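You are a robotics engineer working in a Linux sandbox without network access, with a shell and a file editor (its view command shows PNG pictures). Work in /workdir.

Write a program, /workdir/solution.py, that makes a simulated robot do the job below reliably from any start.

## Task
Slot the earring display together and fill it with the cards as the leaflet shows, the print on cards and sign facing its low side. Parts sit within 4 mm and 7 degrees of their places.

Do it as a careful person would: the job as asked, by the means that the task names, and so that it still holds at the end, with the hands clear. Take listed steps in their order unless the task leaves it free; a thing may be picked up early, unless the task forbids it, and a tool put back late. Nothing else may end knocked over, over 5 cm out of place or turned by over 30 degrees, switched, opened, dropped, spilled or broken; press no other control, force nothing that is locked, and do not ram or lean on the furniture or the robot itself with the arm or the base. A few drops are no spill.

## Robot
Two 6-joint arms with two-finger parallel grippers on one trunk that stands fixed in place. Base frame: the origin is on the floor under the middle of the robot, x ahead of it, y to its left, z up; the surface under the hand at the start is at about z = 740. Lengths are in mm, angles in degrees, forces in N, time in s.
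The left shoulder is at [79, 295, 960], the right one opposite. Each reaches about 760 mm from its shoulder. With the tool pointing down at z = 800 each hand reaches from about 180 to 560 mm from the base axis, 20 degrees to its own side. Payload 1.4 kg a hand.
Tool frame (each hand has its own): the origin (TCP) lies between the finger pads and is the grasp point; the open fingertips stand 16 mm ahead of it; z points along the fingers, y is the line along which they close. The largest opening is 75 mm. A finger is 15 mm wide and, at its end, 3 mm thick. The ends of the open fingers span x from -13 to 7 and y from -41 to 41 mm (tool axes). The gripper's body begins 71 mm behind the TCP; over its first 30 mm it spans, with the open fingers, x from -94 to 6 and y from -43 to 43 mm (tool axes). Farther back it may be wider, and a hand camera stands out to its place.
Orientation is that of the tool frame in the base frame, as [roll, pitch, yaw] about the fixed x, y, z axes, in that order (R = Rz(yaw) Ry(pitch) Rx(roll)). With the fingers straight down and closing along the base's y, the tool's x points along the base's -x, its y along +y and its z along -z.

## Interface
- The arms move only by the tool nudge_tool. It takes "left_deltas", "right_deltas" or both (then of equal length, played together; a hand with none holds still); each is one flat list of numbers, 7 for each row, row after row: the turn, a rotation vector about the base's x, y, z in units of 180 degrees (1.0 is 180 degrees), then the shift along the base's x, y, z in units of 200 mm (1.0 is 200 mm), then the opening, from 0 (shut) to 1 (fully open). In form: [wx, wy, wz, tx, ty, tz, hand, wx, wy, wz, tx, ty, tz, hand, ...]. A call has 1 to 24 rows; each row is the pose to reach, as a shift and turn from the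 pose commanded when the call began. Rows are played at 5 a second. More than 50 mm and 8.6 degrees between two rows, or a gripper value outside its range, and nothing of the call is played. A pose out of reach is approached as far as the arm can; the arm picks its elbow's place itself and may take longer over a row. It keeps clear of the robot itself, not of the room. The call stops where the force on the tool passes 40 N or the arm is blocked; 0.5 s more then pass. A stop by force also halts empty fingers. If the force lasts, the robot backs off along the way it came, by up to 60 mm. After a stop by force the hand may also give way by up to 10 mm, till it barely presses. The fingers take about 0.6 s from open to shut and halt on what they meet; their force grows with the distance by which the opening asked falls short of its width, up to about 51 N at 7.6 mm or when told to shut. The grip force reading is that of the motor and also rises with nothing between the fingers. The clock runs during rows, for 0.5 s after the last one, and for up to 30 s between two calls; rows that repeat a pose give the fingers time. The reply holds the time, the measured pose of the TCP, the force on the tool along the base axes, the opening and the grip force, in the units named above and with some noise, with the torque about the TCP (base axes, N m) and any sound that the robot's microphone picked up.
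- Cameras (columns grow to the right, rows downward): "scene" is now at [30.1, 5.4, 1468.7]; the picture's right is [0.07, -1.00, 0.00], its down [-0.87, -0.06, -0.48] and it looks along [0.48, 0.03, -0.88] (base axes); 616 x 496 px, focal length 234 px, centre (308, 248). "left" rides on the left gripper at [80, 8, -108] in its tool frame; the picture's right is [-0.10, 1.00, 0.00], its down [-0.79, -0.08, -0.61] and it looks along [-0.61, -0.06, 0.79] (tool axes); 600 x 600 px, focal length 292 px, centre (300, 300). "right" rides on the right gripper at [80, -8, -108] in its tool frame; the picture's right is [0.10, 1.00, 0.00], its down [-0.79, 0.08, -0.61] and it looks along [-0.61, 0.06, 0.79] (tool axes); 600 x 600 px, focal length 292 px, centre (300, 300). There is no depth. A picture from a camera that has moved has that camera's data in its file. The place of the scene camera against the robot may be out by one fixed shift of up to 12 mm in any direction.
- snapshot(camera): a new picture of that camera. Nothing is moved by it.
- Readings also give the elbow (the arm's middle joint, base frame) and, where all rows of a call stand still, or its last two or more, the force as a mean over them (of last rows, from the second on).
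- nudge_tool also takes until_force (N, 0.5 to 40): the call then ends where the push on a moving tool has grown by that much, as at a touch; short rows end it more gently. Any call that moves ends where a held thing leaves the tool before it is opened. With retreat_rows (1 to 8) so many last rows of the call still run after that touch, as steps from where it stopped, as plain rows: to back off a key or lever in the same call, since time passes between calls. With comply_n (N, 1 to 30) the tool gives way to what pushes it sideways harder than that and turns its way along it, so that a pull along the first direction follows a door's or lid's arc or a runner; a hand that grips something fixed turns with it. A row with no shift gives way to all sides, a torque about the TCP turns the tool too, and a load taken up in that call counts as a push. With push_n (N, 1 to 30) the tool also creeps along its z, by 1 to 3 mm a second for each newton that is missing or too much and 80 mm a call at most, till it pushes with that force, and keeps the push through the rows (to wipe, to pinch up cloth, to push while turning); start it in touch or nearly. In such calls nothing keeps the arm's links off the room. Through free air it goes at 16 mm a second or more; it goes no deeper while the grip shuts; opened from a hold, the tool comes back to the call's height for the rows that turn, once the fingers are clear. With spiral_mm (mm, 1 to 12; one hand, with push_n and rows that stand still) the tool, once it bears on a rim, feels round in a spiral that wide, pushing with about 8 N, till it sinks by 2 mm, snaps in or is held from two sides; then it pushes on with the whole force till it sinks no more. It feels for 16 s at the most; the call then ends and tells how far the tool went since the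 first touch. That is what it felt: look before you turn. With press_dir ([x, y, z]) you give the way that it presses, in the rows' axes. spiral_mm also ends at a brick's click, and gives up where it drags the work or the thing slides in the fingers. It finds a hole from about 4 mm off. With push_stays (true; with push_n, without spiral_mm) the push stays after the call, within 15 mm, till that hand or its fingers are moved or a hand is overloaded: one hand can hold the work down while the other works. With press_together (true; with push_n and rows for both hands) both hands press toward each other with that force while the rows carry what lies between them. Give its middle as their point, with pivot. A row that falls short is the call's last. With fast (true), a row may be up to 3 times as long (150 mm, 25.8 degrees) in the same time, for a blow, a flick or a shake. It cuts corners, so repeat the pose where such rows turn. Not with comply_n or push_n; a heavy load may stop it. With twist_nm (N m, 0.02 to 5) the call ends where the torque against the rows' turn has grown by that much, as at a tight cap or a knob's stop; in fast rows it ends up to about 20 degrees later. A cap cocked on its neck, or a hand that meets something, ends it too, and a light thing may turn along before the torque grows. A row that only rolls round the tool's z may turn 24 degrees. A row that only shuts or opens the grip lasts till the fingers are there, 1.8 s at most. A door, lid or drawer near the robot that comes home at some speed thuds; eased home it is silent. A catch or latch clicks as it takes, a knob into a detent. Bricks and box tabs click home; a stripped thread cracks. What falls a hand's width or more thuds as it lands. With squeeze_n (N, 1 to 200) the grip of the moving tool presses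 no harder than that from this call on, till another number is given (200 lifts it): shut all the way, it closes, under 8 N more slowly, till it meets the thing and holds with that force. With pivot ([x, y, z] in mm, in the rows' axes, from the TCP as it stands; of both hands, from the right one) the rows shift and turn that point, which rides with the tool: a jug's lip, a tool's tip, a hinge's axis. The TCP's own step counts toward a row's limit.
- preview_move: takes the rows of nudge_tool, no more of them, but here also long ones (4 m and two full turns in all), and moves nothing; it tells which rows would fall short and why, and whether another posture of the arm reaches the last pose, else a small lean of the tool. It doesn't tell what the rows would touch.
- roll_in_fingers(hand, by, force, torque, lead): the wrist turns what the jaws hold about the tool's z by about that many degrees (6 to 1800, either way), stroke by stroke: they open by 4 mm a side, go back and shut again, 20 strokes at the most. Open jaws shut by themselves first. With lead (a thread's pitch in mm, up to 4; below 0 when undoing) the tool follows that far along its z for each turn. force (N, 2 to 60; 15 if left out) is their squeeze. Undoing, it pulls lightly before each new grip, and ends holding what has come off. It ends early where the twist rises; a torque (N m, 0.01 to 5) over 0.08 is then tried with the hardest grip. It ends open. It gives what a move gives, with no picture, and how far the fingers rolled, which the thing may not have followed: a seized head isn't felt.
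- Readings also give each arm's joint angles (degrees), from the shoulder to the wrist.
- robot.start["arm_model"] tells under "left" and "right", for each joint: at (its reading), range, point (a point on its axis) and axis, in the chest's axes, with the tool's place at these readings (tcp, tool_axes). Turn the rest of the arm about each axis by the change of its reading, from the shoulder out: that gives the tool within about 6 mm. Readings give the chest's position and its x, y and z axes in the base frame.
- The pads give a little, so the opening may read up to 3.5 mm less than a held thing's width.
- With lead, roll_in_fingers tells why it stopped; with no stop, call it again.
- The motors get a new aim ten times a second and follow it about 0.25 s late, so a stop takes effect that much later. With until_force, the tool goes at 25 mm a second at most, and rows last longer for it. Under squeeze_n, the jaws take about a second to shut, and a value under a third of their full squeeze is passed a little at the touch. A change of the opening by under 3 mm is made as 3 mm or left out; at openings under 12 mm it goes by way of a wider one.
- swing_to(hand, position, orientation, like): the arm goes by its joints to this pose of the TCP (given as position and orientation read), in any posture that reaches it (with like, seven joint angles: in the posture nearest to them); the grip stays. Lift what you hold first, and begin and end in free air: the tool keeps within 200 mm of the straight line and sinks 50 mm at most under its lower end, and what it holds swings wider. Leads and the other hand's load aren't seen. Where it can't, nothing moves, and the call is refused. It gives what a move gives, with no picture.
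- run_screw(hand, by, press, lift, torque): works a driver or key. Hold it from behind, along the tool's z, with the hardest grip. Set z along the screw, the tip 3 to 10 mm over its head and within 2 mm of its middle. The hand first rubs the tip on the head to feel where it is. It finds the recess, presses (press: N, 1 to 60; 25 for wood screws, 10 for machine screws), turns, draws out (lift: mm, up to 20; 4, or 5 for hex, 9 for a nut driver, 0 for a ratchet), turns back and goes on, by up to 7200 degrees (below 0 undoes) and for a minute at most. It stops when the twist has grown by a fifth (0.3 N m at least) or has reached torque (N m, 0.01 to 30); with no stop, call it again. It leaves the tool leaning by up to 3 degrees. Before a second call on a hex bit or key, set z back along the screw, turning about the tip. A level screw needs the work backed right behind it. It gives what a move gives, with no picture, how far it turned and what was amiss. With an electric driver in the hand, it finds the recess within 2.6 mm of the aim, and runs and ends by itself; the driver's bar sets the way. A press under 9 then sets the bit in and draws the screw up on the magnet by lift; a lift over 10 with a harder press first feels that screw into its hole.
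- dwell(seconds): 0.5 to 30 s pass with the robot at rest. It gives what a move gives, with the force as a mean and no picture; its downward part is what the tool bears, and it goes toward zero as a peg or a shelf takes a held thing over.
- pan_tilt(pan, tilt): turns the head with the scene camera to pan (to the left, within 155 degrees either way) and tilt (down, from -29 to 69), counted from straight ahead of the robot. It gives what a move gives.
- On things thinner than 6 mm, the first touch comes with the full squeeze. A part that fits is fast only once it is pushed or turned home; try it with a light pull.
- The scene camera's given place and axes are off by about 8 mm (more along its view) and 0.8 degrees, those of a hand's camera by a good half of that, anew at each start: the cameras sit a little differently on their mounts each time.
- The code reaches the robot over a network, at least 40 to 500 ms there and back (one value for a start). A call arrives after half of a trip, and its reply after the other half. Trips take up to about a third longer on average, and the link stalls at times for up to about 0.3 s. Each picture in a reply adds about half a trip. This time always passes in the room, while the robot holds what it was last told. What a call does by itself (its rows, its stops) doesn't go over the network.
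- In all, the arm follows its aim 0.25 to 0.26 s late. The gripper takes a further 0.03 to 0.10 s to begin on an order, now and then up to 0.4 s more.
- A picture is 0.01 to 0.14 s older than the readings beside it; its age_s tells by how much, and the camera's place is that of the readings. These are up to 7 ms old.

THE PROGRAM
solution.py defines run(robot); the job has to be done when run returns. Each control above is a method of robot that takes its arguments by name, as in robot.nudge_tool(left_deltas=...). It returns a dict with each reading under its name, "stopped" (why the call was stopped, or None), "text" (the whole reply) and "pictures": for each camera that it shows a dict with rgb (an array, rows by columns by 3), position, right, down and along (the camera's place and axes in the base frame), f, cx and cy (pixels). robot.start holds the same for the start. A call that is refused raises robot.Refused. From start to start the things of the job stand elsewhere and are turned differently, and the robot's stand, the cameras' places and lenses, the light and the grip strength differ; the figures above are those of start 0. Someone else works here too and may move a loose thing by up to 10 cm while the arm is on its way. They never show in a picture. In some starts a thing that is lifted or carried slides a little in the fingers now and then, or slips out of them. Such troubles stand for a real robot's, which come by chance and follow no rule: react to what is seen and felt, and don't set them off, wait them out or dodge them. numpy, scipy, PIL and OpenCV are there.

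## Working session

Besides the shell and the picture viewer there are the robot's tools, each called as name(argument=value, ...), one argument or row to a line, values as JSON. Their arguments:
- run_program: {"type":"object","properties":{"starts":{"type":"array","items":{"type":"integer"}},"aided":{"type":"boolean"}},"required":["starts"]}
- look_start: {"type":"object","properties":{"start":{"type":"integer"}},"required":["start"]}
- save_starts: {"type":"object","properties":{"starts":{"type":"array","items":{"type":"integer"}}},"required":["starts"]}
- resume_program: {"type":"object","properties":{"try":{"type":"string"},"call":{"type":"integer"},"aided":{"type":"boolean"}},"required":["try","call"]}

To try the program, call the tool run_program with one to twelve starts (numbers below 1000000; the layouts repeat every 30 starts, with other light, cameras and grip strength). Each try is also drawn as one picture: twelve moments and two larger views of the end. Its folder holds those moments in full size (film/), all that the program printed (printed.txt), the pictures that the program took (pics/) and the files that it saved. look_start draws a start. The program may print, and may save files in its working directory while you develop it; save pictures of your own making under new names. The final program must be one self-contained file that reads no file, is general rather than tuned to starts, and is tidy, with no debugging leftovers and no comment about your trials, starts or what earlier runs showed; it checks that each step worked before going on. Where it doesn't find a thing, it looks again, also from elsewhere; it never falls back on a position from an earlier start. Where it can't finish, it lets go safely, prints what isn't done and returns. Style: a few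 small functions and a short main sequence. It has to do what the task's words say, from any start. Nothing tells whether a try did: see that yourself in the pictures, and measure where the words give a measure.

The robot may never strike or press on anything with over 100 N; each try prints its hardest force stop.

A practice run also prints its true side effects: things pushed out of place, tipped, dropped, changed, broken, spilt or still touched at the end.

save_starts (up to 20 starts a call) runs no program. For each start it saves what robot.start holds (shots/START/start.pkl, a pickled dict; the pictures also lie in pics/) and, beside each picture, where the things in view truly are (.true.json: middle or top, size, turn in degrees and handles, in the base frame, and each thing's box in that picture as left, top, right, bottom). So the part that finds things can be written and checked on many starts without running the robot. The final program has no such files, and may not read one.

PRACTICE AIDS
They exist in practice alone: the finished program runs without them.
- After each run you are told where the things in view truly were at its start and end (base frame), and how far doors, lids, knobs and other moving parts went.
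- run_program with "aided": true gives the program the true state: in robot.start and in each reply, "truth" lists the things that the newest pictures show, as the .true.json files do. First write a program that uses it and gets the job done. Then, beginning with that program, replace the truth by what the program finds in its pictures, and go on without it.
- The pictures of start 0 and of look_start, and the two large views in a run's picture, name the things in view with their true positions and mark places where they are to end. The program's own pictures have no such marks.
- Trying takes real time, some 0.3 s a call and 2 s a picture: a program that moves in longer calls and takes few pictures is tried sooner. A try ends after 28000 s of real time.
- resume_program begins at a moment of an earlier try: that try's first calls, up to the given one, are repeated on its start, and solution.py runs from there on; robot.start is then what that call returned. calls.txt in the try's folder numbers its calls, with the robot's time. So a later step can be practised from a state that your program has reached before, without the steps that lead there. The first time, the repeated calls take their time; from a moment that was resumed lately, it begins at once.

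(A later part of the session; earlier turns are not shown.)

```bash
cd /workdir && cat src/p7_handling.py
```

```text
# ---------------------------------------------------------------- taking and setting in parts

def grips(spots, tilts, frames=(np.eye(4),)):
    """Tool poses on a board's faces, tilted in its plane, each with how unhandy it is."""
    return [(cost + abs(tilt) / 20 + abs(frame[2, 1]) * 5, frame @ pose(x, 0, z, rz=flip) @ pose(ry=180 - tilt * np.cos(flip * RAD)))
            for frame in frames for x, z, cost in spots for tilt in tilts for flip in (0, 180)]


# how a part is held: the grips; the fingers' gap, open and shut; their force; how far they bear down on what it lies on
Handle = namedtuple("Handle", "grips opening width force sink", defaults=(200, 0))
HANDLES = {
    SIDE: Handle(grips([(22, 88, 0), (25, 95, 0.5), (15, 82, 0.5), (32, 86, 0.5)], (25, 32, 39, 46, 53))
                 + grips([(62, 168, 9), (-8, 58, 9), (-52, 31, 9)], (0, -20, 20, -40, 40)), 20, 6),
    RAIL: Handle(grips([(x, z, abs(x) / 25 + z - 20) for x in (0, -30, 30, -60, 60) for z in (20, 23)],
                       (0, -15, 15, -28, 28, -40, 40))
                 + grips([(x, 13, 7 + abs(x) / 25) for x in (0, -50, 50)], (0, -25, 25),
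                         [pose(z=7.5 + abs(lean) / 6, rx=lean) for lean in (-27, -20, -12, 12, 20, 27)]), 32, 18),
    CARD: Handle(grips([(0, 59, 0)], (0, -10, 10, -20, 20, -30, 30, -38, 38)), 16, 1.5),
    SIGN: Handle(grips([(x, 42, abs(x) / 25) for x in (0, -25, 25, -50, 50)], (0, -12, 12, -24, 24, -36, 36, -48, 48)), 16, 3),
    BASE: Handle(grips([(x, 29, abs(x) / 40) for x in (0, -40, 40)], (0, -20, 20, -35, 35),
                       [pose(112, rz=90), pose(-112, rz=-90)]), 22, 12.5)}
Plan = namedtuple("Plan", "arm grip cost spare goal merit", defaults=(None, 0))
# how a part goes in: how deep, with what force; and along and across its slot, the play and the height of the rim
Joint = namedtuple("Joint", "depth force play rims")
JOINTS = {SIDE: Joint(14.5, 11, (0.9, 0.8), (14.5, 14.5)), RAIL: Joint(10.5, 7, (1.5, 0.8), (4, 7)),
          CARD: Joint(10, 5, (0.9, 0.9), (10, 10)), SIGN: Joint(14, 5, (12, 0.8), (14, 14))}
# where to try a part next that has not gone in, along and across its slot
NUDGES = [(0, 0), (0, 0), (0, 0.8), (0, -0.8), (1.0, 0), (-1.0, 0)]
DOWN = np.array([0, 0, -1.0])


class Seat:
    """Where a part of some shape belongs: on one thing or across two."""

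    def __init__(self, shape, bearers, place):
        self.shape, self.bearers, self.place, self.mends = shape, bearers, place, 0
        self.depth, self.force, self.play, self.rims = map(np.array, JOINTS[shape])
        self.parent = bearers[0] if len(bearers) == 1 else bearers[0].parent
        self.anchors = list({self.parent.bearer, *bearers})
        self.span = min(shape.size[0] / 2, 100)

    @property
    def pose(self):
        if len(self.bearers) == 1:
            return self.parent.pose @ self.place
        a, b = ((side.pose @ self.place)[:3, 3] for side in self.bearers)
        along = unit(b - a)
        across = unit(np.cross(self.parent.pose[:3, 2], along))
        middle = (a + b) / 2
        if self.shape is SIGN:
            middle = middle - along * moved(inv(self.parent.pose), middle)[0] / 2
        return np.r_[np.c_[along, across, np.cross(along, across), middle], [(0, 0, 0, 1)]]

    def goals(self):
        return [self.pose @ pose(rz=turn) for turn in ((0, 180) if self.shape is RAIL else (0,))]

    def offset(self, part):
        return unpose(inv(self.pose) @ part.pose)

    def ends(self, part):
        """The two ends of a part's foot, and how far each is off its place, in the seat's axes."""
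        feet = np.array([(-self.span, 0, 0), (self.span, 0, 0)])
        ends, places = moved(part.pose, feet), moved(self.pose, feet)
        if self.shape is RAIL:
            places = np.array([(side.pose @ self.place)[:3, 3] for side in self.bearers])
        return ends, (ends - places) @ self.pose[:3, :3]

    def height(self, part):
        """How far the higher end of a part is from being home."""
        return self.ends(part)[1][:, 2].max()

    def entered(self, part):
        """Is a part in its slot, if perhaps not quite home?"""
        return abs(self.height(part)) < (4.4 if self.shape in (RAIL, SIGN) else 2.2) and abs(self.offset(part)[1]) < 4

    def holds(self, part):
        """Does a part sit right? An end that pressing does not keep down may stand a little higher."""
        high = min(2.2 + 0.7 * self.mends, 4.4)
        return abs(self.height(part)) < high and (abs(self.offset(part)) < (2.8, 2.5, 2.8, 6, 3, 3)).all()

    def easing(self, part, play, force):
        """Light pushes that slide the ends of a part off the rims that they are caught on; none if they are not."""
        ends, offs = self.ends(part)
        caught = (offs[:, 2:] > self.rims - 2) & (abs(offs[:, :2]) > play * self.play)
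        if not caught.any():
            return []
        worst = np.argmax(abs(offs[:, 0]) * caught[:, 0])
        shares = caught / np.maximum(caught.sum(0), 1)
        shares[:, 0] = caught[:, 0] & (np.arange(2) == worst)
        sideways = -force * (np.sign(offs[:, :2]) * shares) @ self.pose[:3, :2].T
        return [(ends[caught.any(1)].mean(0), 2.5 * DOWN), *zip(ends, sideways)]


def reach(arm, tool):
    """How many degrees the joints have to spare at a tool pose and a little over it."""
    spare = arm.leeway(arm.joints(tool))
    return spare if spare < 0 else min(spare, arm.leeway(arm.joints(raised(tool, 28))), 12)


def settled(grip):
    """A grip once it has shut: leaning fingers roll a part square to themselves."""
    face = grip[abs(grip[:3, 1]).argmax(), :3]
    axis = np.array([face[2], 0, -face[0]]) * np.sign(face[1])
    return grip @ pose(0, 0, 13.5, *unit(axis) * np.arcsin(norm(axis)) / RAD) @ pose(z=-13.5)


def upside(part):
    """Points all over what faces up of a part."""
    points, areas = skin(part.shape.solids)
    return moved(part.pose, points[unit(areas) @ part.pose[2, :3] > 0.55])


def steadiness(plan, tool, least=0):
    """How good a plan is at a tool pose; a stretched arm is not steady, and its elbow needs a least bend."""
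    spare, elbow = min(plan.spare, reach(plan.arm, tool)), plan.arm.joints(tool)[2]
    return spare / 2 - plan.cost - max(66 - elbow, 0) / 8 if spare >= 0.5 and elbow > least else -99


def aimed(plan, goal):
    """A plan carried on to a goal."""
    return plan._replace(goal=goal, merit=steadiness(plan, goal @ settled(plan.grip), 39))


class Handling(Survey):
    """Takes parts from where they are to their seats."""

    def __init__(self, robot):
        super().__init__(robot)
        for part in [self.base, self.sign] + self.sides + self.rails + self.cards:
            part.handle = HANDLES[part.shape]
        self.misses = []

    def stance(self, part):
        """The pose by which a part is taken; one that stands in its place rights itself in the fingers."""
        return part.pose if part.parent is self.floor else level(part.pose)

    def takings(self, part, shift=np.eye(4)):
        """The arms and grips that reach a part, or would after a shift; those that have just missed count as unhandy."""
        if part.parent in self.arms:
            return [Plan(part.parent, inv(part.seat), 0, 12)]
        plans = [Plan(arm, grip, cost + 3 * sum(grip is miss for _, miss in self.misses), reach(arm, shift @ self.stance(part) @ grip))
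                 for arm in self.arms if not arm.held for cost, grip in part.handle.grips]
        return [plan for plan in plans if plan.spare > 0.5]

    def bare_way(self, arm, part, place, tool):
        """The way of the open hand from a part at a place out to free air, and the room on it."""
        solids = moved(place, part.shape.solids) if part is not self.base else NOTHING
        clear = self.clearance(arm, [part], solids, alone=True)
        return self.way_out(arm, clear, tool, jaws(part.handle.opening))

    def laden_way(self, arm, part, place, tool):
        """The way of the hand with a part from over a place out to free air, and the room on it.

        A fallen part may rub along what it leans on.
        """
        solids = part.shape.solids - 0.04 * (part.parent is self.floor) * (part.shape.solids - part.shape.solids.mean((0, 1)))
        hand = np.concatenate([jaws(part.handle.width), moved(inv(tool) @ place, solids)])
        return self.way_out(arm, self.clearance(arm, [part], alone=True), tool, hand, 20)

    def roomiest(self, part, plans):
        """The best of some plans, counting the room for the hand at both ends, with and without the part; or None."""
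        here, others, best = self.stance(part), self.solids(part), None
        between = np.array([block((-8, 6), (-part.handle.opening / 2, part.handle.opening / 2), (-10, 15))])
        for plan in sorted((plan for plan in plans if plan.merit > -99), key=lambda plan: -plan.merit):
            room, need, ends = 8, max(best.merit - plan.merit, 0) if best else 0, []
            if plan.goal is not None:
                ends.append((plan.goal, plan.goal @ settled(plan.grip)))
            if part.parent not in self.arms:
                ends.append((here, here @ plan.grip))
                room *= room > need and gap(moved(here @ plan.grip, between), others) > -1.5
            for way in (self.bare_way, self.laden_way)[:1 if plan.goal is None and part in self.seats else 2]:
                for place, tool in ends:
                    if room > need:
                        room = min(room, way(plan.arm, part, place, tool)[1])
            if room > need:
                best = plan._replace(merit=plan.merit + room)
        return best

    def plan(self, part, goals, takings=None):
        """The best way of holding a part on its way to one of these poses, or None."""
        return self.roomiest(part, [aimed(plan, goal) for plan in takings or self.takings(part) for goal in goals])

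    def hold(self, part, near):
        """The best way of holding a part where it is, near a point; or None."""
        tools = [(plan, self.stance(part) @ plan.grip) for plan in self.takings(part)]
        return self.roomiest(part, [plan._replace(merit=steadiness(plan, tool) - norm(tool[:2, 3] - near[:2]) / 8) for plan, tool in tools])

    def merit(self, part, seat):
        plan = self.plan(part, seat.goals())
        return plan.merit if plan else -99

    def withdraw(self, arm, part):
        """Open the fingers and take them away from a part."""
        arm.grip(part.handle.opening)
        way = self.bare_way(arm, part, part.pose, arm.pose)[0]
        arm.follow(way[1:] if way else [arm.joints(raised(arm.pose, height)) for height in (10, 25, 40)], pace=16)
        arm.claim = NOTHING

    def pinch(self, arm, part, place, grip, over):
        """From a shift over a part's place, put the fingers round it and shut them; False if it is not between them."""
        handle, goal = part.handle, raised(place, -part.handle.sink) @ grip
        arm.hover(pose(*over) @ place, grip, (1.5, 1.0, 2.5, 1, 1, 1), up=over)
        arm.pull(goal)
        if (arm.pose - place @ grip)[:3, 3] @ unit(over) > (0 if handle.sink else 1.5):
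            arm.pull(goal)
        off = unpose(inv(arm.pose) @ part.pose @ grip) * (1, 0, 1, 0, 1, 0)
        try:
            arm.grip(0, handle.force)
        except Stopped:  # the other hand may lose the part to this one
            arm.grip(0, handle.force)
        self.touch(part.bearer, 4)
        if not max(handle.width - 2.5, SHUT) < arm.opening < handle.width * 1.04 + 0.5:
            return False
        part.put(arm, pose(*off) @ inv(settled(grip)), (1.3 + 8 * abs(grip[2, 1])) * PINCHED)
        arm.held, arm.empty, self.misses = part, max(handle.width - 4, SHUT), []
        return True

    def close_on(self, part, plan):
        """Go to a part and take hold of it; False if it is not there."""
        arm, grip, bearer = plan.arm, plan.grip, part.bearer
        self.misses.append((part.handle, grip))
        way = self.bare_way(arm, part, self.stance(part), self.stance(part) @ grip)[0]
        if way is None:
            return False
        arm.grip(part.handle.opening)
        self.travel(arm, way[-1], way)
        if not self.confirm(arm, bearer):
            return False
        way = self.bare_way(arm, part, self.stance(part), self.stance(part) @ grip)[0] or way
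        if len(way) > 4:
            arm.follow(way[:2:-1], pace=16)
            if not self.confirm(arm, bearer):
                return False
        place = pose(*0.6 * ((part.pose - self.stance(part)) @ grip)[:3, 3]) @ self.stance(part)
        if not self.pinch(arm, part, place, grip, (arm.tool(way[2]) - arm.tool(way[0]))[:3, 3]):
            self.withdraw(arm, part)
        return arm.held is part

    def lift(self, arm, part):
        rise = [arm.joints(raised(arm.pose, height)) for height in (4, 10, 25, 45)]
        arm.follow(rise[:2] + (self.laden_way(arm, part, part.pose, arm.pose)[0] or rise[2:]), pace=12)

    def take(self, part, goals):
        """Lift a part so that it can go to one of these poses; gives the arm and that pose."""
        for _ in range(4):
            plan = self.plan(part, goals())
            if plan is None:
                raise Trouble(f"the {part.name} is out of reach")
            arm = plan.arm
            if not arm.held and self.close_on(part, plan):
                self.seats.pop(part, None)
                self.lift(arm, part)
            if arm.held:
                return arm, plan.goal
        if part.parent is not self.table:
            self.misses = []
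            self.drop(part)
        raise Trouble(f"the {part.name} could not be taken")

    def carry(self, arm, part, goal):
        """Bring a held part to the free air by a pose; gives the way on from there."""
        tool = goal @ inv(part.seat)
        way = self.laden_way(arm, part, goal, tool)[0] or [arm.joints(raised(tool, rise)) for rise in (20, 26)]
        if arm.leeway(way[1]) < -2:
            raise Trouble(f"the place of the {part.name} is out of reach")
        self.travel(arm, way[-1], way)
        arm.claim = arm.body(way[0], arm.hand)
        part.doubt(3 * PINCHED)
        return way[:0:-1]

    def release(self, arm, part, parent):
        arm.relax()
        if parent is self.table:
            part.put(parent, self.lying(part.pose), ROUGH)
        else:
            part.put(parent, inv(parent.pose) @ part.pose, 1.5 * SLOTTED[part.shape])
        arm.held = None
        self.withdraw(arm, part)

    def inspect(self, arm, part):
        """See from both hands how a part stands on the display or to it; False if either is not made out."""
        self.touch(self.base, 0.7)
        part.doubt(self.slack(part))
        found = [self.look(view) for view in [self.view(eye) for eye in (self.other(arm), arm)]]
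        return all(max(shares[thing] or 0 for shares in found) > 0.33 for thing in (part, self.base))

    def behold(self, arm, part, seat, elsewhere=False):
        """Bring the other hand to where it sees a part at its seat, and inspect it."""
        eye = self.other(arm)
        for attempt in range(4):
            self.watch(eye, part, seat.anchors, elsewhere or attempt > 0)
            if self.inspect(arm, part):
                return
            part.doubt(5 * self.slack(part))
            before = self.base.pose
            if self.locate(self.view(eye), self.base) and norm((self.base.pose - before)[:3, 3]) > 10:
                raise Trouble("the display has been moved")
        if part.shape in (CARD, SIGN) and part is not arm.held:
            self.drop(part)
        raise Trouble(f"the {part.name} cannot be made out")

    def bear(self, arm, part, pushes, sink=0.0):
        """Push on a part, ease off, and see what came of it."""
        with contextlib.suppress(Stopped):
            arm.press(*pushes, sink=sink)
        arm.press((arm.pose[:3, 3], DOWN))
        self.inspect(arm, part)

    def press_home(self, arm, part, seat, point):
        """Ease a part into its slot and press on a point of it, ever harder, until it is seen to be home."""
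        eases, presses, play = [1.5, 2.7, 3.9, 3.9], [1, 1.7, 2.3, 2.3], 1
        while presses and abs(seat.ends(part)[1][:, 1]).max() < 6 and abs(seat.offset(part)[0]) < 6:
            if eases and seat.easing(part, play, 0):
                self.bear(arm, part, seat.easing(part, play, eases.pop(0)))
            elif seat.easing(part, 1.3, 0) or (play < 1 and seat.offset(part)[2] > seat.depth - 2):
                break
            else:
                pushes = self.steadying(part, seat) + [(point, seat.force * presses.pop(0) * DOWN)]
                self.bear(arm, part, pushes, sink=max(seat.offset(part)[2], 0))
                play = 0.5
                if seat.height(part) < 1.6:
                    break

    def lean(self):
        """How far the two sides lean along the base, on average."""
        return np.mean([(inv(self.base.pose) @ side.pose)[0, 2] for side in self.sides]) / RAD

    def steadying(self, part, seat):
        """The push along a rail that keeps the sides from leaning towards its high end as that is pressed down."""
        heights = seat.ends(part)[1][:, 2]
        if part.shape is not RAIL or np.ptp(heights) < 1.5 or heights.min() > 1.5:
            return []
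        high = np.sign(heights[1] - heights[0])
        force = min(250 / (part.pose - self.base.pose)[2, 3], 6.5) * np.clip(1 + high * self.lean() / 0.8, 0, 1.3)
        return [(part.pose[:3, 3], 2 * DOWN - high * force * self.base.pose[:3, 0])]

    def square(self, arm, rail):
        """Push the sides upright by the held top rail, keeping it down meanwhile."""
        for attempt in range(5):
            lean, point = self.lean(), rail.pose[:3, 3]
            if abs(lean) < 0.5:
                return
            for side in self.sides:
                side.doubt((0, 0, 0, 1, 0, 0))
            force = min(3 + 2 * abs(lean) + 1.3 * attempt, 10)
            self.bear(arm, rail, [(point, 14 * DOWN), (point, -np.sign(lean) * force * self.base.pose[:3, 0])])

    def centre(self, arm, seat):
        """Slide the held sign along its notches to the middle."""
        for _ in range(6):
            off = seat.offset(self.sign)[0]
            if abs(off) < 1.2:
                return
            arm.pull(pose(*-off * seat.pose[:3, 0]) @ raised(arm.pose, -0.5), pace=3)
            self.inspect(arm, self.sign)

    def lift_out(self, arm, part, seat):
        arm.relax()
        arm.follow([arm.joints(raised(arm.pose, rise)) for rise in np.linspace(2, seat.depth + 14 - seat.offset(part)[2], 5)], pace=10)
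        part.doubt(3 * PINCHED)

    def insert(self, arm, part, seat):
        """Lower a held part at its seat until it goes in, and press it home."""
        for attempt, nudge in enumerate(NUDGES):
            self.behold(arm, part, seat, elsewhere=attempt > 0)
            arm.hover(raised(seat.pose, seat.depth + 6), inv(part.seat), 3)
            self.inspect(arm, part)
            aim = seat.pose @ pose(*nudge)
            arm.hover(raised(aim, seat.depth + 4.5), inv(part.seat), (0.7, 0.6, 3, 1.0, 0.6, 1.5), seat.span)
            arm.pull(raised(aim, seat.depth - 8) @ inv(part.seat), pace=3)
            self.inspect(arm, part)
            self.press_home(arm, part, seat, part.pose[:3, 3])
            if seat.entered(part):
                return
            self.lift_out(arm, part, seat)
        raise Trouble(f"the {part.name} does not go in")

    def fit_in(self, part, seat):
        """Take a part to its seat, anew if it has slid in the fingers on the way, and set it in."""
        for _ in range(3):
            arm, goal = self.take(part, seat.goals)
            if goal[:3, 0] @ seat.pose[:3, 0] < 0:
                part.turn(pose(rz=180))
            way, grip = self.carry(arm, part, seat.pose), part.seat
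            if not self.inspect(arm, part):
                self.behold(arm, part, seat)
            if (abs(unpose(inv(part.seat) @ grip)) < 5).all():
                break
        arm.follow(way, pace=16)
        self.insert(arm, part, seat)
        self.seats[part] = seat
        self.leave(arm, part)
        self.mend()

    def leave(self, arm, part):
        """Let go of a part that has been set in."""
        if part is self.rails[0]:
            self.square(arm, part)
        if part is self.sign:
            self.centre(arm, self.seats[part])
        self.release(arm, part, self.seats[part].parent)
        self.inspect(arm, part)

    def fingertip(self, part, strokes):
        """For the first stroke on a part that shut fingers can follow: the arm, its tool poses, and its way out from the first."""
        clears = {arm: self.clearance(arm, [part], alone=True) for arm in self.arms if not arm.held}
        for stroke in strokes:
            options = []
            for yaw, tilt, roll in self.random.uniform((-180, 0, -180), (180, 55, 180), (60, 3)):
                turn = pose(rz=yaw) @ pose(ry=180 - tilt) @ pose(rz=roll)
                tip = min(moved(turn, jaws(0)).reshape(-1, 3), key=lambda corner: corner[2])
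                tools = [pose(*point - tip) @ turn for point in stroke]
                for arm, clear in clears.items():
                    spare = min(reach(arm, tools[0]), reach(arm, tools[-1]))
                    if spare > 3 and (room := min(min(clear(arm.joints(raised(tool, 4)), jaws(0)) for tool in tools), 6)) > 1.5:
                        options.append((spare / 2 + room - tilt / 20, arm, tools))
            for _, arm, tools in sorted(options, key=lambda option: -option[0])[:3]:
                ways = [self.way_out(arm, clears[arm], tool, jaws(0), 8)[0] for tool in (tools[0], tools[-1])]
                if all(ways):
                    return arm, tools, ways
        raise Trouble(f"the {part.name} is out of reach")

    def tamp(self, part, seat, high):
        """Press a part home with shut fingers, on its top near a point."""
        arm, (tool,), (way, _) = self.fingertip(part, [[top] for top in sorted(upside(part), key=lambda top: norm((top - high)[:2]))[:25]])
        arm.grip(0)
        self.travel(arm, way[-1], way)
        before = part.pose
        self.behold(arm, part, seat)
        tool = part.pose @ inv(before) @ tool
        arm.follow(way[::-1], pace=12)
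        arm.hover(raised(tool, 5), np.eye(4), 1.5)
        arm.pull(tool, pace=3)
        for share in (1, 1.7, 2.3):
            if seat.height(part) > 1.6:
                self.bear(arm, part, [(tool[:3, 3] + 16 * tool[:3, 2], share * seat.force * DOWN)], sink=seat.height(part))
        arm.relax()
        arm.follow(way, pace=12)

    def reseat(self, part):
        """Press a part home again, by itself or by what stands on it; or else take it out and set it in anew."""
        seat, load = self.seats[part], [other for other in self.seats if part in self.seats[other].bearers]
        high = moved(part.pose, np.clip(-100 * seat.offset(part)[4], -seat.span, seat.span) * np.eye(3)[0])
        plans = [(plan.merit + other.shape.size[1] ** 0.5, other, plan)
                 for other in [part] + load if (plan := self.hold(other, high)) and plan.merit > -6]
        if not plans:
            seat.mends += 1
            return self.tamp(part, seat, high)
        _, handle, plan = max(plans, key=lambda p: p[0])
        if self.close_on(handle, plan):
            arm = plan.arm
            self.behold(arm, part, seat)
            if seat.height(part) > 1.6:
                self.press_home(arm, part, seat, arm.pose[:3, 3])
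            seat.mends += 1
            if not (load or seat.holds(part) or part.shape in (RAIL, SIGN) and seat.entered(part)):
                del self.seats[part]
                self.lift_out(arm, part, seat)
                self.insert(arm, part, seat)
                self.seats[part] = seat
            self.leave(arm, handle)

    def mend(self):
        """See to it that all parts that have been set in sit right."""
        for _ in range(6):
            faulty = [part for part, seat in self.seats.items() if not seat.holds(part)]
            if not faulty:
                return
            self.behold(self.right, faulty[0], self.seats[faulty[0]], elsewhere=True)
            if not self.seats[faulty[0]].holds(faulty[0]):
                self.reseat(faulty[0])
        raise Trouble(f"the {faulty[0].name} does not sit right")
```

```bash
cd /workdir && cat src/p8_rescue.py
```

```text
# ---------------------------------------------------------------- parts that slip out of the fingers

def rims(spots, leans):
    """Tool poses on a board's faces at points (x, z, outward angle) of its rim, leaning out of its plane."""
    return [(2 + abs(tilt) / 20 + abs(lean) / 6, pose(x, 0, z, ry=angle + tilt) @ pose(rx=lean) @ pose(z=2 + abs(lean) / 4, rz=flip) @ pose(ry=180))
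            for x, z, angle in spots for tilt in (0, -25, 25, -50, 50) for lean in leans for flip in (0, 180)]


def across(spots, depth, faces=(90, -90)):
    """Tool poses at points (x, z, angle) of a lying board that close in its plane, their tips some way behind its middle."""
    return [(4 + abs(tilt) / 8, pose(x, 0, z, ry=angle) @ pose(rx=face) @ pose(z=abs(tilt) / 10 - depth, rz=flip) @ pose(ry=tilt) @ pose(z=16, ry=180))
            for x, z, angle in spots for face in faces for tilt in (0, -12, 12, -24, 24) for flip in (0, 180)]


LEANS = (0, -18, 18, -36, 36)
# a card that lies print up is taken by its studs; print down it rests on them, and is held very lightly by its edges
STUDS = Handle(across([(0, 28.7, 90)], -0.75, [90]), 36, 27, 5, 2.5)
EDGES = Handle(across([(0, z, 90) for z in (29, 17, 41)], 1.5, [-90]), 52, 42, 2, 1)
ENDS = Handle([(cost + 4, grip) for cost, grip in across([(x, 29, 0) for x in (0, -11, 11)], 1.5, [-90])], 68, 58, 2, 1)
HOLDS = {CARD: [Handle(rims([(0, 58, 0), (0, 0, 180)] + [(x * a, z, x * angle) for x in (-1, 1) for a, z, angle in
                                                      ((21, 9, 90), (21, 49, 90), (24, 61, 45), (24, -3, 135))], LEANS), 14, 1.5), STUDS, EDGES, ENDS],
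         SIGN: [Handle(rims([(x, z, a) for x in (0, -50, 50) for z, a in ((44, 0), (0, 180))] + [(108, 22, 90), (-108, 22, -90)], LEANS), 16, 3),
                Handle(across([(x, 22, 0) for x in (0, -35, 35, -70, 70)], 1.5), 56, 44, 8, 2.5)],
         SIDE: [Handle(rims([(x, 0, 180) for x in (-30, 20)] + [(70, z, 90) for z in (30, 80, 140)] + [(-70, 18, -90), (-24, 66, -45), (20, 96, -45), (54, 140, -90)], LEANS), 20, 6),
                Handle(across([(-24, 33, 0)], 3), 75, 66, 200, 2), Handle(across([(42, 80, 90)], 3), 68, 56, 200, 2),
                Handle(across([(62, 115, 90), (62, 145, 90)], 3), 30, 16, 200, 2)],
         RAIL: [Handle([(cost + 1, turn @ grip) for turn in MARKS[RAIL].turns for cost, grip in HANDLES[RAIL].grips], 32, 18)]}


def middle(part):
    return part.solids.mean((0, 1))


def mismatch(these, those):
    """How far the worst corner of some solids is from all corners of others."""
    return norm(these.reshape(-1, 1, 3) - those.reshape(-1, 3), axis=2).min(1).max()


def elbow_room(grip, opening, other, width):
    """The room between a hand that comes to a grip on a part and a hand that holds it by another."""
    coming, holding = (np.concatenate([jaws(wide), PALM]) for wide in (opening, width))
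    return min(distance(moved(grip @ pose(z=-back), coming), moved(other, holding)) for back in (0, 30, 60))


@contextlib.contextmanager
def handled(part, handle):
    """Count a part as held in another way for a while."""
    former, part.handle = part.handle, handle
    try:
        yield
    finally:
        part.handle = former


class Rescue(Handling):
    """Finds a part that has fallen, and gets it back into a good grip."""

    def __init__(self, robot):
        super().__init__(robot)
        self.goals, self.taken, self.oriented, self.lost = {}, {}, True, []

    def orient(self, view, part):
        """Count a part the way round that its mark shows."""
        if part.shape in MARKS:
            mark, solids = MARKS[part.shape], np.concatenate([self.screens(view.camera), part.solids])
            contrasts = [contrast(view, moved(part.pose @ turn, mark.lines), solids) for turn in mark.turns]
            scores = [0 if c is None else c / mark.least - 1 for c in contrasts]
            if max(scores) > 0.2 or not self.oriented:
                part.turn(mark.turns[np.argmax(scores)])
                self.oriented = bool(max(scores) > 0.2)

    def find_fallen(self, part):
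        """Look from the head and from the hands until two views agree on how a part lies."""
        self.things = [thing for thing in self.things if thing is not part]
        near, clues, fitted, tops = middle(part), [], False, skyline(self.solids()[1:])
        guesses = [raised(part.pose, -drop) for drop in range(0, 160, 4)] + [raised(self.taken.get(part, part.pose), rise) for rise in (0, 3, 6, 10)]
        ground, around = (grown(self.free, -9) > 0) & (CELLS[..., 0] > self.edge + 10), grown(self.free, 30) > 0
        alike = [thing.solids for thing in self.things if thing.colour == part.colour]
        below = raised(part.pose, tops[cell_of(near)] - part.solids[..., 2].min())

        def allowed(points):
            return (norm((points - near)[:, :2], axis=1) < 280) & around[cell_of(points)] & (points[:, 2] < TABLE_Z + 215)
        for attempt in range(9):
            if attempt % 3 == 1 and not fitted:
                part.put(self.floor, inv(self.floor.pose) @ below, ROUGHLY)
            eye = sorted(self.arms, key=lambda arm: norm(arm.shoulder[:3, 3] - middle(part)))[attempt % 4 == 3]
            with contextlib.suppress(Trouble):
                if attempt:
                    self.watch(eye, part, elsewhere=True)
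            view = self.view(eye) if attempt else self.overview(0)
            self.look(view)
            clues.append(Clue(view, part.colour, self.screens(view.camera), np.concatenate([NOTHING, *alike]), ground))
            place = likeliest(clues, part.shape, guesses + [part.pose], allowed, tops, self.random)
            if place is None or any(mismatch(moved(place, part.shape.solids), solids) < 6 for solids in alike):
                continue
            agreed = fitted and mismatch(moved(place, part.shape.solids), part.solids) < 8 + part.shape.size.max() / 15
            if agreed:
                part.doubt(ROUGHLY / 4)
            else:
                part.put(self.floor, inv(self.floor.pose) @ place, ROUGHLY)
                self.oriented = part.shape not in MARKS
            guesses.append(place)
            fitted = attempt > 0 and (fit(view, part, np.concatenate([self.screens(view.camera), part.solids])) or 0) > 0.42
            if fitted:
                self.orient(view, part)
                if agreed:
                    return self.things.append(part)
        part.put(self.floor, inv(self.floor.pose) @ below, ROUGHLY)
        raise Trouble(f"the {part.name} has fallen out of sight")

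    def confirm(self, arm, thing):
        if thing.parent is not self.floor:
            return super().confirm(arm, thing)
        self.look(self.view(arm))
        return True

    def lift(self, arm, part):
        self.taken[part] = part.pose
        super().lift(arm, part)

    def drags(self, part):
        """Strokes that would drag a fallen part past the other things to more room and nearer to a hand, the best first."""
        others, solids, tops, shifts = self.solids(part), part.solids + (0, 0, 2), upside(part), []
        least = min(gap(solids, others), 3) - 1
        for turn, far in self.random.uniform((0, 20), (2 * np.pi, 130), (300, 2)):
            shift = far * np.array([np.cos(turn), np.sin(turn), 0])
            end = solids + shift
            if self.free[cell_of(end)].all() and end[..., 0].min() > self.edge + 25:
                if all(gap(solids + shift * share, others) > least for share in np.linspace(0, 1, 12)):
                    stretch = min(norm((middle(part) + shift - arm.shoulder[:3, 3])[:2]) for arm in self.arms)
                    shifts.append((gap(end - (0, 0, 20), others) / 2 - abs(stretch - 340) / 4, shift))
        for _, shift in sorted(shifts, key=lambda s: -s[0])[:40]:
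            top = max(self.random.choice(tops, 3), key=lambda top: (top - middle(part)) @ shift / 3 - norm(np.cross(top - middle(part), shift)))
            yield np.linspace(top, top + shift, 8)

    def stir(self, part):
        """Drag a fallen part elsewhere by a fingertip."""
        arm, tools, ways = self.fingertip(part, self.drags(part))
        arm.grip(0)
        self.travel(arm, ways[0][-1], ways[0])
        arm.follow(ways[0][::-1], pace=12)
        arm.follow([arm.joints(raised(tool, -7)) for tool in tools[:1] + tools], pace=6)
        part.put(self.floor, inv(self.floor.pose) @ tools[-1] @ inv(tools[0]) @ part.pose, ROUGHLY)
        arm.follow(ways[1], pace=12)

    def take_up(self, part):
        """Lift a fallen part by the best hold that it offers; if that fails, move it."""
        options = []
        for part.handle in [HANDLES[part.shape]] * self.oriented + HOLDS[part.shape]:
            direct = part.handle is HANDLES[part.shape] and self.plan(part, self.goals.get(part, []))
            if plan := direct or self.hold(part, middle(part)):
                options.append((plan.merit + 8 * bool(direct) - 3 * sum(handle is part.handle for handle, _ in self.misses), plan, part.handle))
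        if not options or len(self.misses) > 2:
            self.misses = []
            self.stir(part)
            raise Trouble(f"the {part.name} has fallen where it cannot be gripped")
        _, plan, part.handle = max(options, key=lambda option: option[0])
        if not self.close_on(part, plan):
            raise Trouble(f"the {part.name} could not be picked up")
        self.lift(plan.arm, part)

    def postures(self, arm, low, high):
        """Random joint angles that hold a part with its middle in a box, each with the part's place."""
        part = arm.held
        for spot, turn in zip(self.random.uniform(low, high, (6000, 3)), Rotation.random(6000, self.random)):
            place = pose(*spot, *turn.as_rotvec(degrees=True)) @ pose(*-part.shape.solids.mean((0, 1)))
            q = arm.joints(place @ inv(part.seat))
            if arm.leeway(q) > 10:
                yield q, place

    def meetings(self, arm):
        """The postures in the free air between the arms, over the table."""
        clear, hand, nearest = self.clearance(arm, alone=True), arm.hand, max(self.edge + 60, 280)
        return [(q, place) for q, place in self.postures(arm, (nearest, -120, 900), (nearest + 150, 120, 1080)) if clear(q, hand) > FREE + 10]

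    def lay_down(self, arm):
        """Lay what a hand holds on a free spot of the table, as flat as it can."""
        part, clear, places = arm.held, self.clearance(arm, alone=True), []
        for _, place in self.postures(arm, (200, -450, 790), (560, 450, 810)):
            place = raised(place, self.table.pose[2, 3] + 3 - moved(place, part.shape.solids)[..., 2].min())
            solids, q = moved(place, part.shape.solids), arm.joints(place @ inv(part.seat))
            if self.free[cell_of(solids)].all() and arm.leeway(q) > 3 and clear(q, jaws(part.handle.opening)) > 2:
                places.append((min(gap(solids, self.solids()), 30) - solids[..., 2].mean(), place))
        if not places:
            raise Trouble(f"there is no room to lay the {part.name} down")
        goal = max(places, key=lambda p: p[0])[1]
        arm.follow(self.carry(arm, part, goal), pace=16)
        arm.pull(raised(goal, -2) @ inv(part.seat), pace=4)
        self.release(arm, part, self.floor)

    def show(self, arm, part):
        """Hold a part up to the other hand's camera, till it is clear how it sits in the fingers."""
        eye = self.other(arm)
        for _ in range(5):
            normal = np.array([0, -1, 0]) if self.oriented else MARKS[part.shape].normal
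            wanted = unit(np.array([-0.2, np.sign(eye.shoulder[1, 3]), 0.5]))

            def handiness(meeting):
                facing = meeting[1][:3, :3] @ normal @ wanted
                return (abs(facing) if self.oriented else facing) - norm(meeting[0] - arm.true_q) / 300
            self.travel(arm, max(self.meetings(arm), key=handiness)[0])
            part.doubt(ROUGHLY)
            self.look(self.view(arm))
            self.watch(eye, part, elsewhere=True, front=None if self.oriented else part.pose[:3, :3] @ normal)
            view = self.view(eye)
            if (self.look(view)[part] or 0) > 0.4:
                self.orient(view, part)
                if self.oriented:
                    return
        raise Trouble(f"the {part.name} cannot be made out")

    def finals(self, arm, part):
        """The grips with which an arm can bring a part to its goal, the best first."""
        with handled(part, HANDLES[part.shape]):
            plans = [self.plan(part, self.goals[part], takings=[Plan(arm, grip, cost, 12)]) for cost, grip in part.handle.grips]
        return [plan.grip for plan in sorted(filter(None, plans), key=lambda plan: -plan.merit)]

    def next_holds(self, giver, part):
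        """Holds for the other hand: first those that take a part to its goal, then those that leave the giver such a one."""
        good, finals = HANDLES[part.shape], self.finals(giver, part)
        rim = HOLDS[part.shape][0]

        def free(grip):
            return elbow_room(grip, good.opening, inv(part.seat), giver.opening + 10)
        yield from ((good, grip) for grip in self.finals(self.other(giver), part) if free(grip) > 5)
        holds = [(room - cost, handle, grip) for handle in (good, rim) for cost, grip in handle.grips
                 if abs(grip[2, 1]) + abs(grip[0, 1]) < 0.01 and (room := min(free(grip), 12)) > 5]
        merits = [merit + max((min(elbow_room(final, good.opening, grip, good.opening), 12) * 3 for final in finals[::1 + len(finals) // 6]), default=0)
                  + self.random.random() for merit, _, grip in holds]
        yield from (holds[k][1:] for k in np.argsort(merits)[::-1])

    def transfer(self, giver, part):
        """The hold for the other hand on a held part, and the joint angles at which to offer it."""
        taker, hand = self.other(giver), np.concatenate([jaws(HANDLES[part.shape].opening), PALM])
        meetings, clear = self.meetings(giver), self.clearance(taker, alone=True)
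        for handle, grip in self.next_holds(giver, part):
            best = 0, None
            for q, place in meetings:
                ends = [taker.joints(place @ grip @ pose(z=-back)) for back in (0, 70)]
                merit = min(*map(taker.leeway, ends), giver.leeway(q), 25) - norm(q - giver.true_q) / 40
                if merit > best[0] and min(clear(end, hand) for end in ends) > FREE:
                    bodies = taker.body(ends[0], NOTHING), giver.body(q, NOTHING)
                    apart = min(gap(bodies[0][-2:], bodies[1], 60), gap(bodies[0], bodies[1][-2:], 60))
                    best = max(best, (merit - (60 - apart) / 3 if apart > 25 else 0, q), key=lambda b: b[0])
            if best[1] is not None:
                return handle, grip, best[1]
        raise Trouble(f"the {part.name} cannot be handed over")

    def hand_over(self, part):
        """Pass a part to the other hand."""
        giver, taker, former = part.parent, self.other(part.parent), part.handle
        self.show(giver, part)
        handle, grip, offer = self.transfer(giver, part)
        self.travel(giver, offer)
        taker.grip(handle.opening)
        self.travel(taker, taker.joints(part.pose @ grip @ pose(z=-70)), stay=True)
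        for back in (45, 24):
            part.doubt(ROUGHLY / 4)
            for eye in (giver, taker):
                self.look(self.view(eye))
            taker.follow([taker.joints(part.pose @ grip @ pose(z=-back))], pace=12)
        self.look(self.view(taker))
        with handled(part, handle):
            taken = self.pinch(taker, part, part.pose, grip, -20 * (part.pose @ grip)[:3, 2])
        leaving, part.handle = (giver, handle) if taken else (taker, former)
        leaving.held = None
        leaving.grip(max(former.opening, handle.opening))
        leaving.follow([leaving.joints(leaving.pose @ pose(z=-back)) for back in range(10, 71, 15)], pace=12)
        self.travel(leaving, leaving.rest, stay=True)
        part.doubt(3 * PINCHED)

    def regrip(self, part):
        """Get a held part into a grip with which it can go to its goal."""
        for _ in range(5):
            if part.handle is HANDLES[part.shape] and self.plan(part, self.goals[part]):
                return
            self.hand_over(part)
        raise Trouble(f"there is no good grip on the {part.name}")

    def take(self, part, goals):
        self.goals[part] = goals()
        if part.parent in self.arms:
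            self.regrip(part)
        return super().take(part, goals)

    def retrieve(self, part):
        """Get a fallen part back into a hand; a rail that lies as it did at first is left there."""
        if part.parent is self.floor:
            self.find_fallen(part)
            if part.shape is RAIL and self.oriented and part.pose[2, 2] > 0.99 and middle(part)[2] < TABLE_Z + 13:
                part.handle = HANDLES[RAIL]
                return part.put(self.table, self.lying(part.pose), ROUGH)
            self.take_up(part)
        if part in self.goals:
            self.regrip(part)

    def astray(self):
        """The parts that have fallen or are in a hand, but for those given up."""
        parts = self.sides + self.rails + self.cards + [self.sign]
        return [part for part in parts if part.parent in (self.floor, *self.arms) and part not in self.lost]

    def get_clear(self, arm):
        """Find out what a hand still holds, let go of what is not loose, and rise to free air."""
        part, arm.claim, arm.held = arm.held, NOTHING, None
        arm.rebase()
        if part is self.base or part in self.seats:
            self.release(arm, part, self.seats[part].parent if part in self.seats else self.table)
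        elif part and arm.opening < arm.empty:
            self.drop(part)
            arm.grip(part.handle.opening)
        else:
            arm.held = part
        if self.clearance(arm, alone=True)(arm.true_q, arm.hand) < FREE:
            with contextlib.suppress(Stopped):
                arm.follow([arm.joints(raised(arm.pose, rise)) for rise in (5, 15, 30)], pace=12)

    def recover(self):
        """After a mishap: get the hands clear, find all that may have moved, and retrieve what has fallen."""
        for arm in self.arms:
            self.get_clear(arm)
        view = self.overview(0)
        shares = self.look(view)
        for thing in [self.base, self.stand, self.holder] + self.rails:
            if thing.parent is self.table and (shares.get(thing) or 0) < 0.4 and not self.locate(view, thing):
                self.search(thing)
        for part in self.astray():
            self.retrieve(part)
```

```bash
cd /workdir && cat src/p4_arm.py && grep -n "RESEAT\|STATE\|TROUBLE" runs/041_start98/log.txt | head -40
```

```text
# ---------------------------------------------------------------- moving an arm

SHUT = 0.3


class Stopped(Trouble):
    """A move that the robot ended early."""


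class Arm(Linkage):
    """Moves are given as true joint angles; the aim leads each joint by what its friction holds back."""
    FRICTION = np.array([0.08, 0.6, 0.25, 0.2, 0.15, 0.17])
    STIFFNESS = np.array([80, 80, 80, 10, 10, 10]) * RAD

    def __init__(self, robot, belief, name):
        super().__init__(belief, name, robot.start)
        self.robot, self.held, self.asked, self.claim, self.empty = robot, None, 75.0, NOTHING, 0.0
        self.aim, self.bias = self.q.copy(), np.zeros(6)
        self.rest = np.array([55 * np.sign(self.shoulder[1, 3]), -8, 98, 72, 0, 0])

    @property
    def hand(self):
        """The solids that ride on the tool."""
        solids = jaws(self.opening)
        return np.concatenate([solids, moved(self.held.seat, self.held.shape.solids)]) if self.held else solids

    @property
    def solids(self):
        return self.body(self.true_q, self.hand)

    def play(self, aims, **options):
        for first in range(0, len(aims), 24):
            played = [self.aim, *np.clip(aims[first:first + 24], LOWEST - (0, 0, 7, 0, 0, 0), HIGHEST)]
            tools = [chain(self.shoulder, aim)[-1] for aim in played]
            rows = [(*unpose(tool @ inv(tools[0]))[3:] / 180, *(tool - tools[0])[:3, 3] / 200, self.asked / 75) for tool in tools[1:]]
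            reply = self.robot.nudge_tool(**{self.name + "_deltas": np.ravel(rows).tolist()}, **options)
            self.read(reply)
            self.aim = played[-1]
            if reply["stopped"]:
                self.aim, self.bias = self.q.copy(), np.zeros(6)
                if re.search(self.name + " hand.*left the tool", reply["stopped"]):
                    self.empty = np.inf
                raise Stopped(f"the {self.name} arm was stopped: {reply['stopped']}")
            if short := re.search(r"out of reach.*row (\d+):.*short by ([\d.]+) mm", reply["text"]):
                row = min(int(short[1]), len(rows))
                share = min(float(short[2]) / max(norm((tools[row] - tools[row - 1])[:3, 3]), 1), 1)
                self.aim = played[row] + share * (played[row - 1] - played[row])
                raise Stopped(f"the {self.name} arm cannot go that far")
            if self.held and self.opening < self.empty:
                raise Stopped(f"the {self.held.name} has slipped out")

    def steps(self, a, b, size):
        """Joint angles from a to b, so close that no part of the hand goes much farther than size between two."""
        turn = abs(b - a)[[0, 4, 5]].sum() + abs((b - a)[1:4].sum())
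        count = int(max(norm((b - a) * (9, 8, 6, 5, 4, 3)) / size, turn / 8)) + 1
        return [a + (b - a) * (k + 1) / count for k in range(count)]

    def aim_for(self, q):
        return q - self.error(weight_torques(chain(self.shoulder, q))) + self.bias

    def learn(self, short):
        """Lead the joints by what they fell short, as far as that shows at the tool."""
        poses = chain(self.shoulder, self.q)
        effect = np.array([adjoint(inv(poses[-1]) @ M)[:, 3:] @ axis for M, axis in zip(poses, AXES)]) * (1, 1, 1, 3, 3, 3)
        self.bias = np.clip(self.bias + np.linalg.solve(effect @ effect.T + 4 * np.eye(6), effect @ effect.T @ short), -1.5, 1.5)

    def follow(self, way, pace=27.0):
        """Go through these true joint angles in free air."""
        aims, last, lead = [], self.aim, np.clip(self.aim - self.q - self.bias, -self.FRICTION, self.FRICTION)
        for before, q in zip([self.true_q] + way, way):
            lead = np.clip(lead + 8 * (q - before), -self.FRICTION, self.FRICTION)
            aim = self.aim_for(q) + lead
            aims += self.steps(last, aim, pace)
            last = aim
        if len(aims) > 2:
            aims.insert(-1, (aims[-2] + 2 * aims[-1]) / 3)
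        self.play(aims + [last])
        self.learn(0.5 * (way[-1] - self.true_q))
        if norm((self.tool(way[-1]) - self.pose)[:3, 3]) > 25:
            raise Stopped(f"the {self.name} arm fell short")

    def recount(self):
        """Put a large lead down to a slip in the count of the commanded pose."""
        excess = self.bias - np.clip(self.bias, -0.6, 0.6)
        self.aim, self.bias = self.aim - excess, self.bias - excess

    def rebase(self):
        """Come to rest, and make the pose that is read there the commanded one."""
        reply = self.robot.dwell(seconds=1)
        self.read(reply)
        position, orientation, joints = (list(reply[f"{self.name}_{key}"]) for key in ("position", "orientation", "joint angles"))
        with contextlib.suppress(self.robot.Refused):
            self.robot.swing_to(hand=self.name, position=position, orientation=orientation, like=joints)
            self.aim, self.bias = self.q.copy(), np.zeros(6)

    def alight(self, tool, up):
        """Come down to a tool pose with every joint arriving from a fixed side, so that its friction repeats."""
        goal = self.joints(tool)
        down = goal - self.joints(pose(*6 * unit(np.array(up))) @ tool)
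        sense = np.where(down < -0.02, -1, 1)
        aim = self.aim_for(goal) + sense * self.FRICTION
        back = aim - down - sense * (2 * self.FRICTION + 0.25)
        self.play(self.steps(self.aim, back, 16) + [back, aim - down, aim - down / 2, aim, aim])
        self.learn(0.85 * (goal - self.true_q))

    def hover(self, goal, grip, tolerance, span=0.0, up=(0, 0, 1)):
        """Bring what is or will be in a grip, out to a span along it, to a pose from which it can sink straight down."""
        for attempt in range(8):
            self.alight(goal @ grip, up)
            off = abs(unpose(inv(goal) @ self.pose @ inv(grip)))
            off[1] += off[5] * RAD * span
            if (off < np.multiply(tolerance, 1 + attempt / 8)).all():
                return True
        return False

    def pull(self, tool, pace=12.0):
        """Move the aim on by what the tool lacks of a pose, however far it trails."""
        aim = self.aim + self.joints(tool) - self.true_q
        self.play(self.steps(self.aim, aim, pace))

    def press(self, *pushes, sink=0.0):
        """Push with forces on points, each on top of those before it, as from a place that lies deeper by sink."""
        poses, lead, aims = chain(self.root.pose, self.true_q), np.zeros(6), [self.aim]
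        slack = self.q + self.bias + self.joints(raised(self.pose, -sink)) - self.true_q
        for point, force in pushes:
            torque = np.array([np.cross(point - M[:3, 3], force) @ M[:3, :3] @ axis for M, axis in zip(poses, AXES)])
            lead = lead + torque / 1000 / self.STIFFNESS
            aims += self.steps(aims[-1], slack + lead + np.clip(lead, -self.FRICTION, self.FRICTION), 12)
        self.play(aims[1:] + aims[-1:])
        self.belief.fade(self.slack, 1, self.SLACK / 2)

    def relax(self):
        """Stop pressing on whatever the hand touches."""
        self.play(self.steps(self.aim, self.q + self.bias, 12))

    def grip(self, opening, force=200):
        self.asked = opening
        self.play([self.aim] * (3 if force > 50 else 12), squeeze_n=force)
88:  STATE side h-0.2 x-0.2 r-0.2;
113:  STATE LEAN-0.2 side h0.6 x-0.2 r-0.0; side h0.2 x0.1 r-0.3;
156:  STATE LEAN1.4 side h0.2 x0.0 r1.6; side h0.4 x0.4 r1.2; rail h3.1 x0.3 r-0.0;
160:  RESEAT rail [0.5 0.0 1.7 -0.0 -0.9 0.1]
184:  STATE LEAN0.2 side h0.9 x0.4 r0.4; side h0.2 x0.2 r0.0; rail h-0.4 x0.7 r0.3;
211:  STATE LEAN1.6 side h0.2 x0.2 r2.4; side h0.5 x0.1 r0.9; rail h0.1 x-0.0 r-0.0; rail h0.4 x0.0 r1.2;
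246:  STATE LEAN1.8 side h0.1 x-0.1 r2.5; side h0.0 x0.1 r1.1; rail h0.1 x0.2 r0.5; rail h0.4 x0.1 r0.9; rail h0.4 x0.1 r0.5;
247:  RESEAT rail [0.2 0.1 -0.1 0.5 -0.1 -0.1]
272:  STATE LEAN0.4 side h0.5 x0.0 r0.9; side h-0.2 x-0.4 r-0.2; rail h-0.0 x-0.2 r0.3; rail h6.2 x0.0 r1.2; rail h6.1 x-0.1 r-0.1;
276:  RESEAT rail [-0.4 0.0 3.4 1.3 -1.7 0.1]
291:  STATE LEAN0.2 side h0.3 x0.4 r0.5; side h0.2 x-0.4 r-0.1; rail h-0.3 x-0.4 r0.1; rail h0.0 x-0.6 r0.0; rail h5.8 x-0.3 r-0.1;
295:  RESEAT rail [-0.3 -0.1 3.1 -0.2 -1.6 0.3]
460:  TROUBLE the rail does not go in
468:  RESEAT rail [-2.4 1.7 3.9 -4.0 -1.2 1.1]
485:  STATE LEAN-0.6 side h0.3 x0.3 r-0.7; side h0.9 x0.6 r-0.4; rail h1.9 x0.6 r-6.0; rail h7.5 x0.1 r-0.3;
489:  RESEAT rail [3.3 1.1 1.5 -6.0 -0.4 1.2]
498:  STATE LEAN-1.9 side h0.5 x0.4 r-0.0; side h1.7 x0.3 r-3.7; rail h1.8 x3.0 r-5.4; rail h6.5 x1.8 r-0.2;
502:  RESEAT rail [3.2 2.6 2.1 5.0 -1.0 0.8]
519:  STATE LEAN-1.0 side h0.8 x0.4 r0.2; side h1.1 x0.5 r-2.2; rail h1.9 x1.6 r-6.2; rail h7.1 x1.3 r0.0;
526:  RESEAT rail [0.8 0.7 3.9 -0.1 -2.2 0.5]
694:  TROUBLE the rail does not go in
696:  TROUBLE the left arm fell short
741:  RESEAT rail [-3.9 1.3 2.9 -6.1 -1.8 0.7]
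792:  STATE LEAN0.3 side h0.9 x0.2 r0.1; side h0.4 x0.7 r0.5; rail h3.6 x-1.1 r-0.9;
802:  TROUBLE the rail could not be taken
824:  TROUBLE the rail has fallen out of sight
846:  TROUBLE the rail has fallen out of sight
868:  TROUBLE the rail has fallen out of sight
890:  TROUBLE the rail has fallen out of sight
912:  TROUBLE the rail has fallen out of sight
934:  TROUBLE the rail has fallen out of sight
956:  TROUBLE the rail has fallen out of sight
978:  TROUBLE the rail has fallen out of sight
988:  TROUBLE no way to look at the rail
1000:  TROUBLE the rail has fallen out of sight
```

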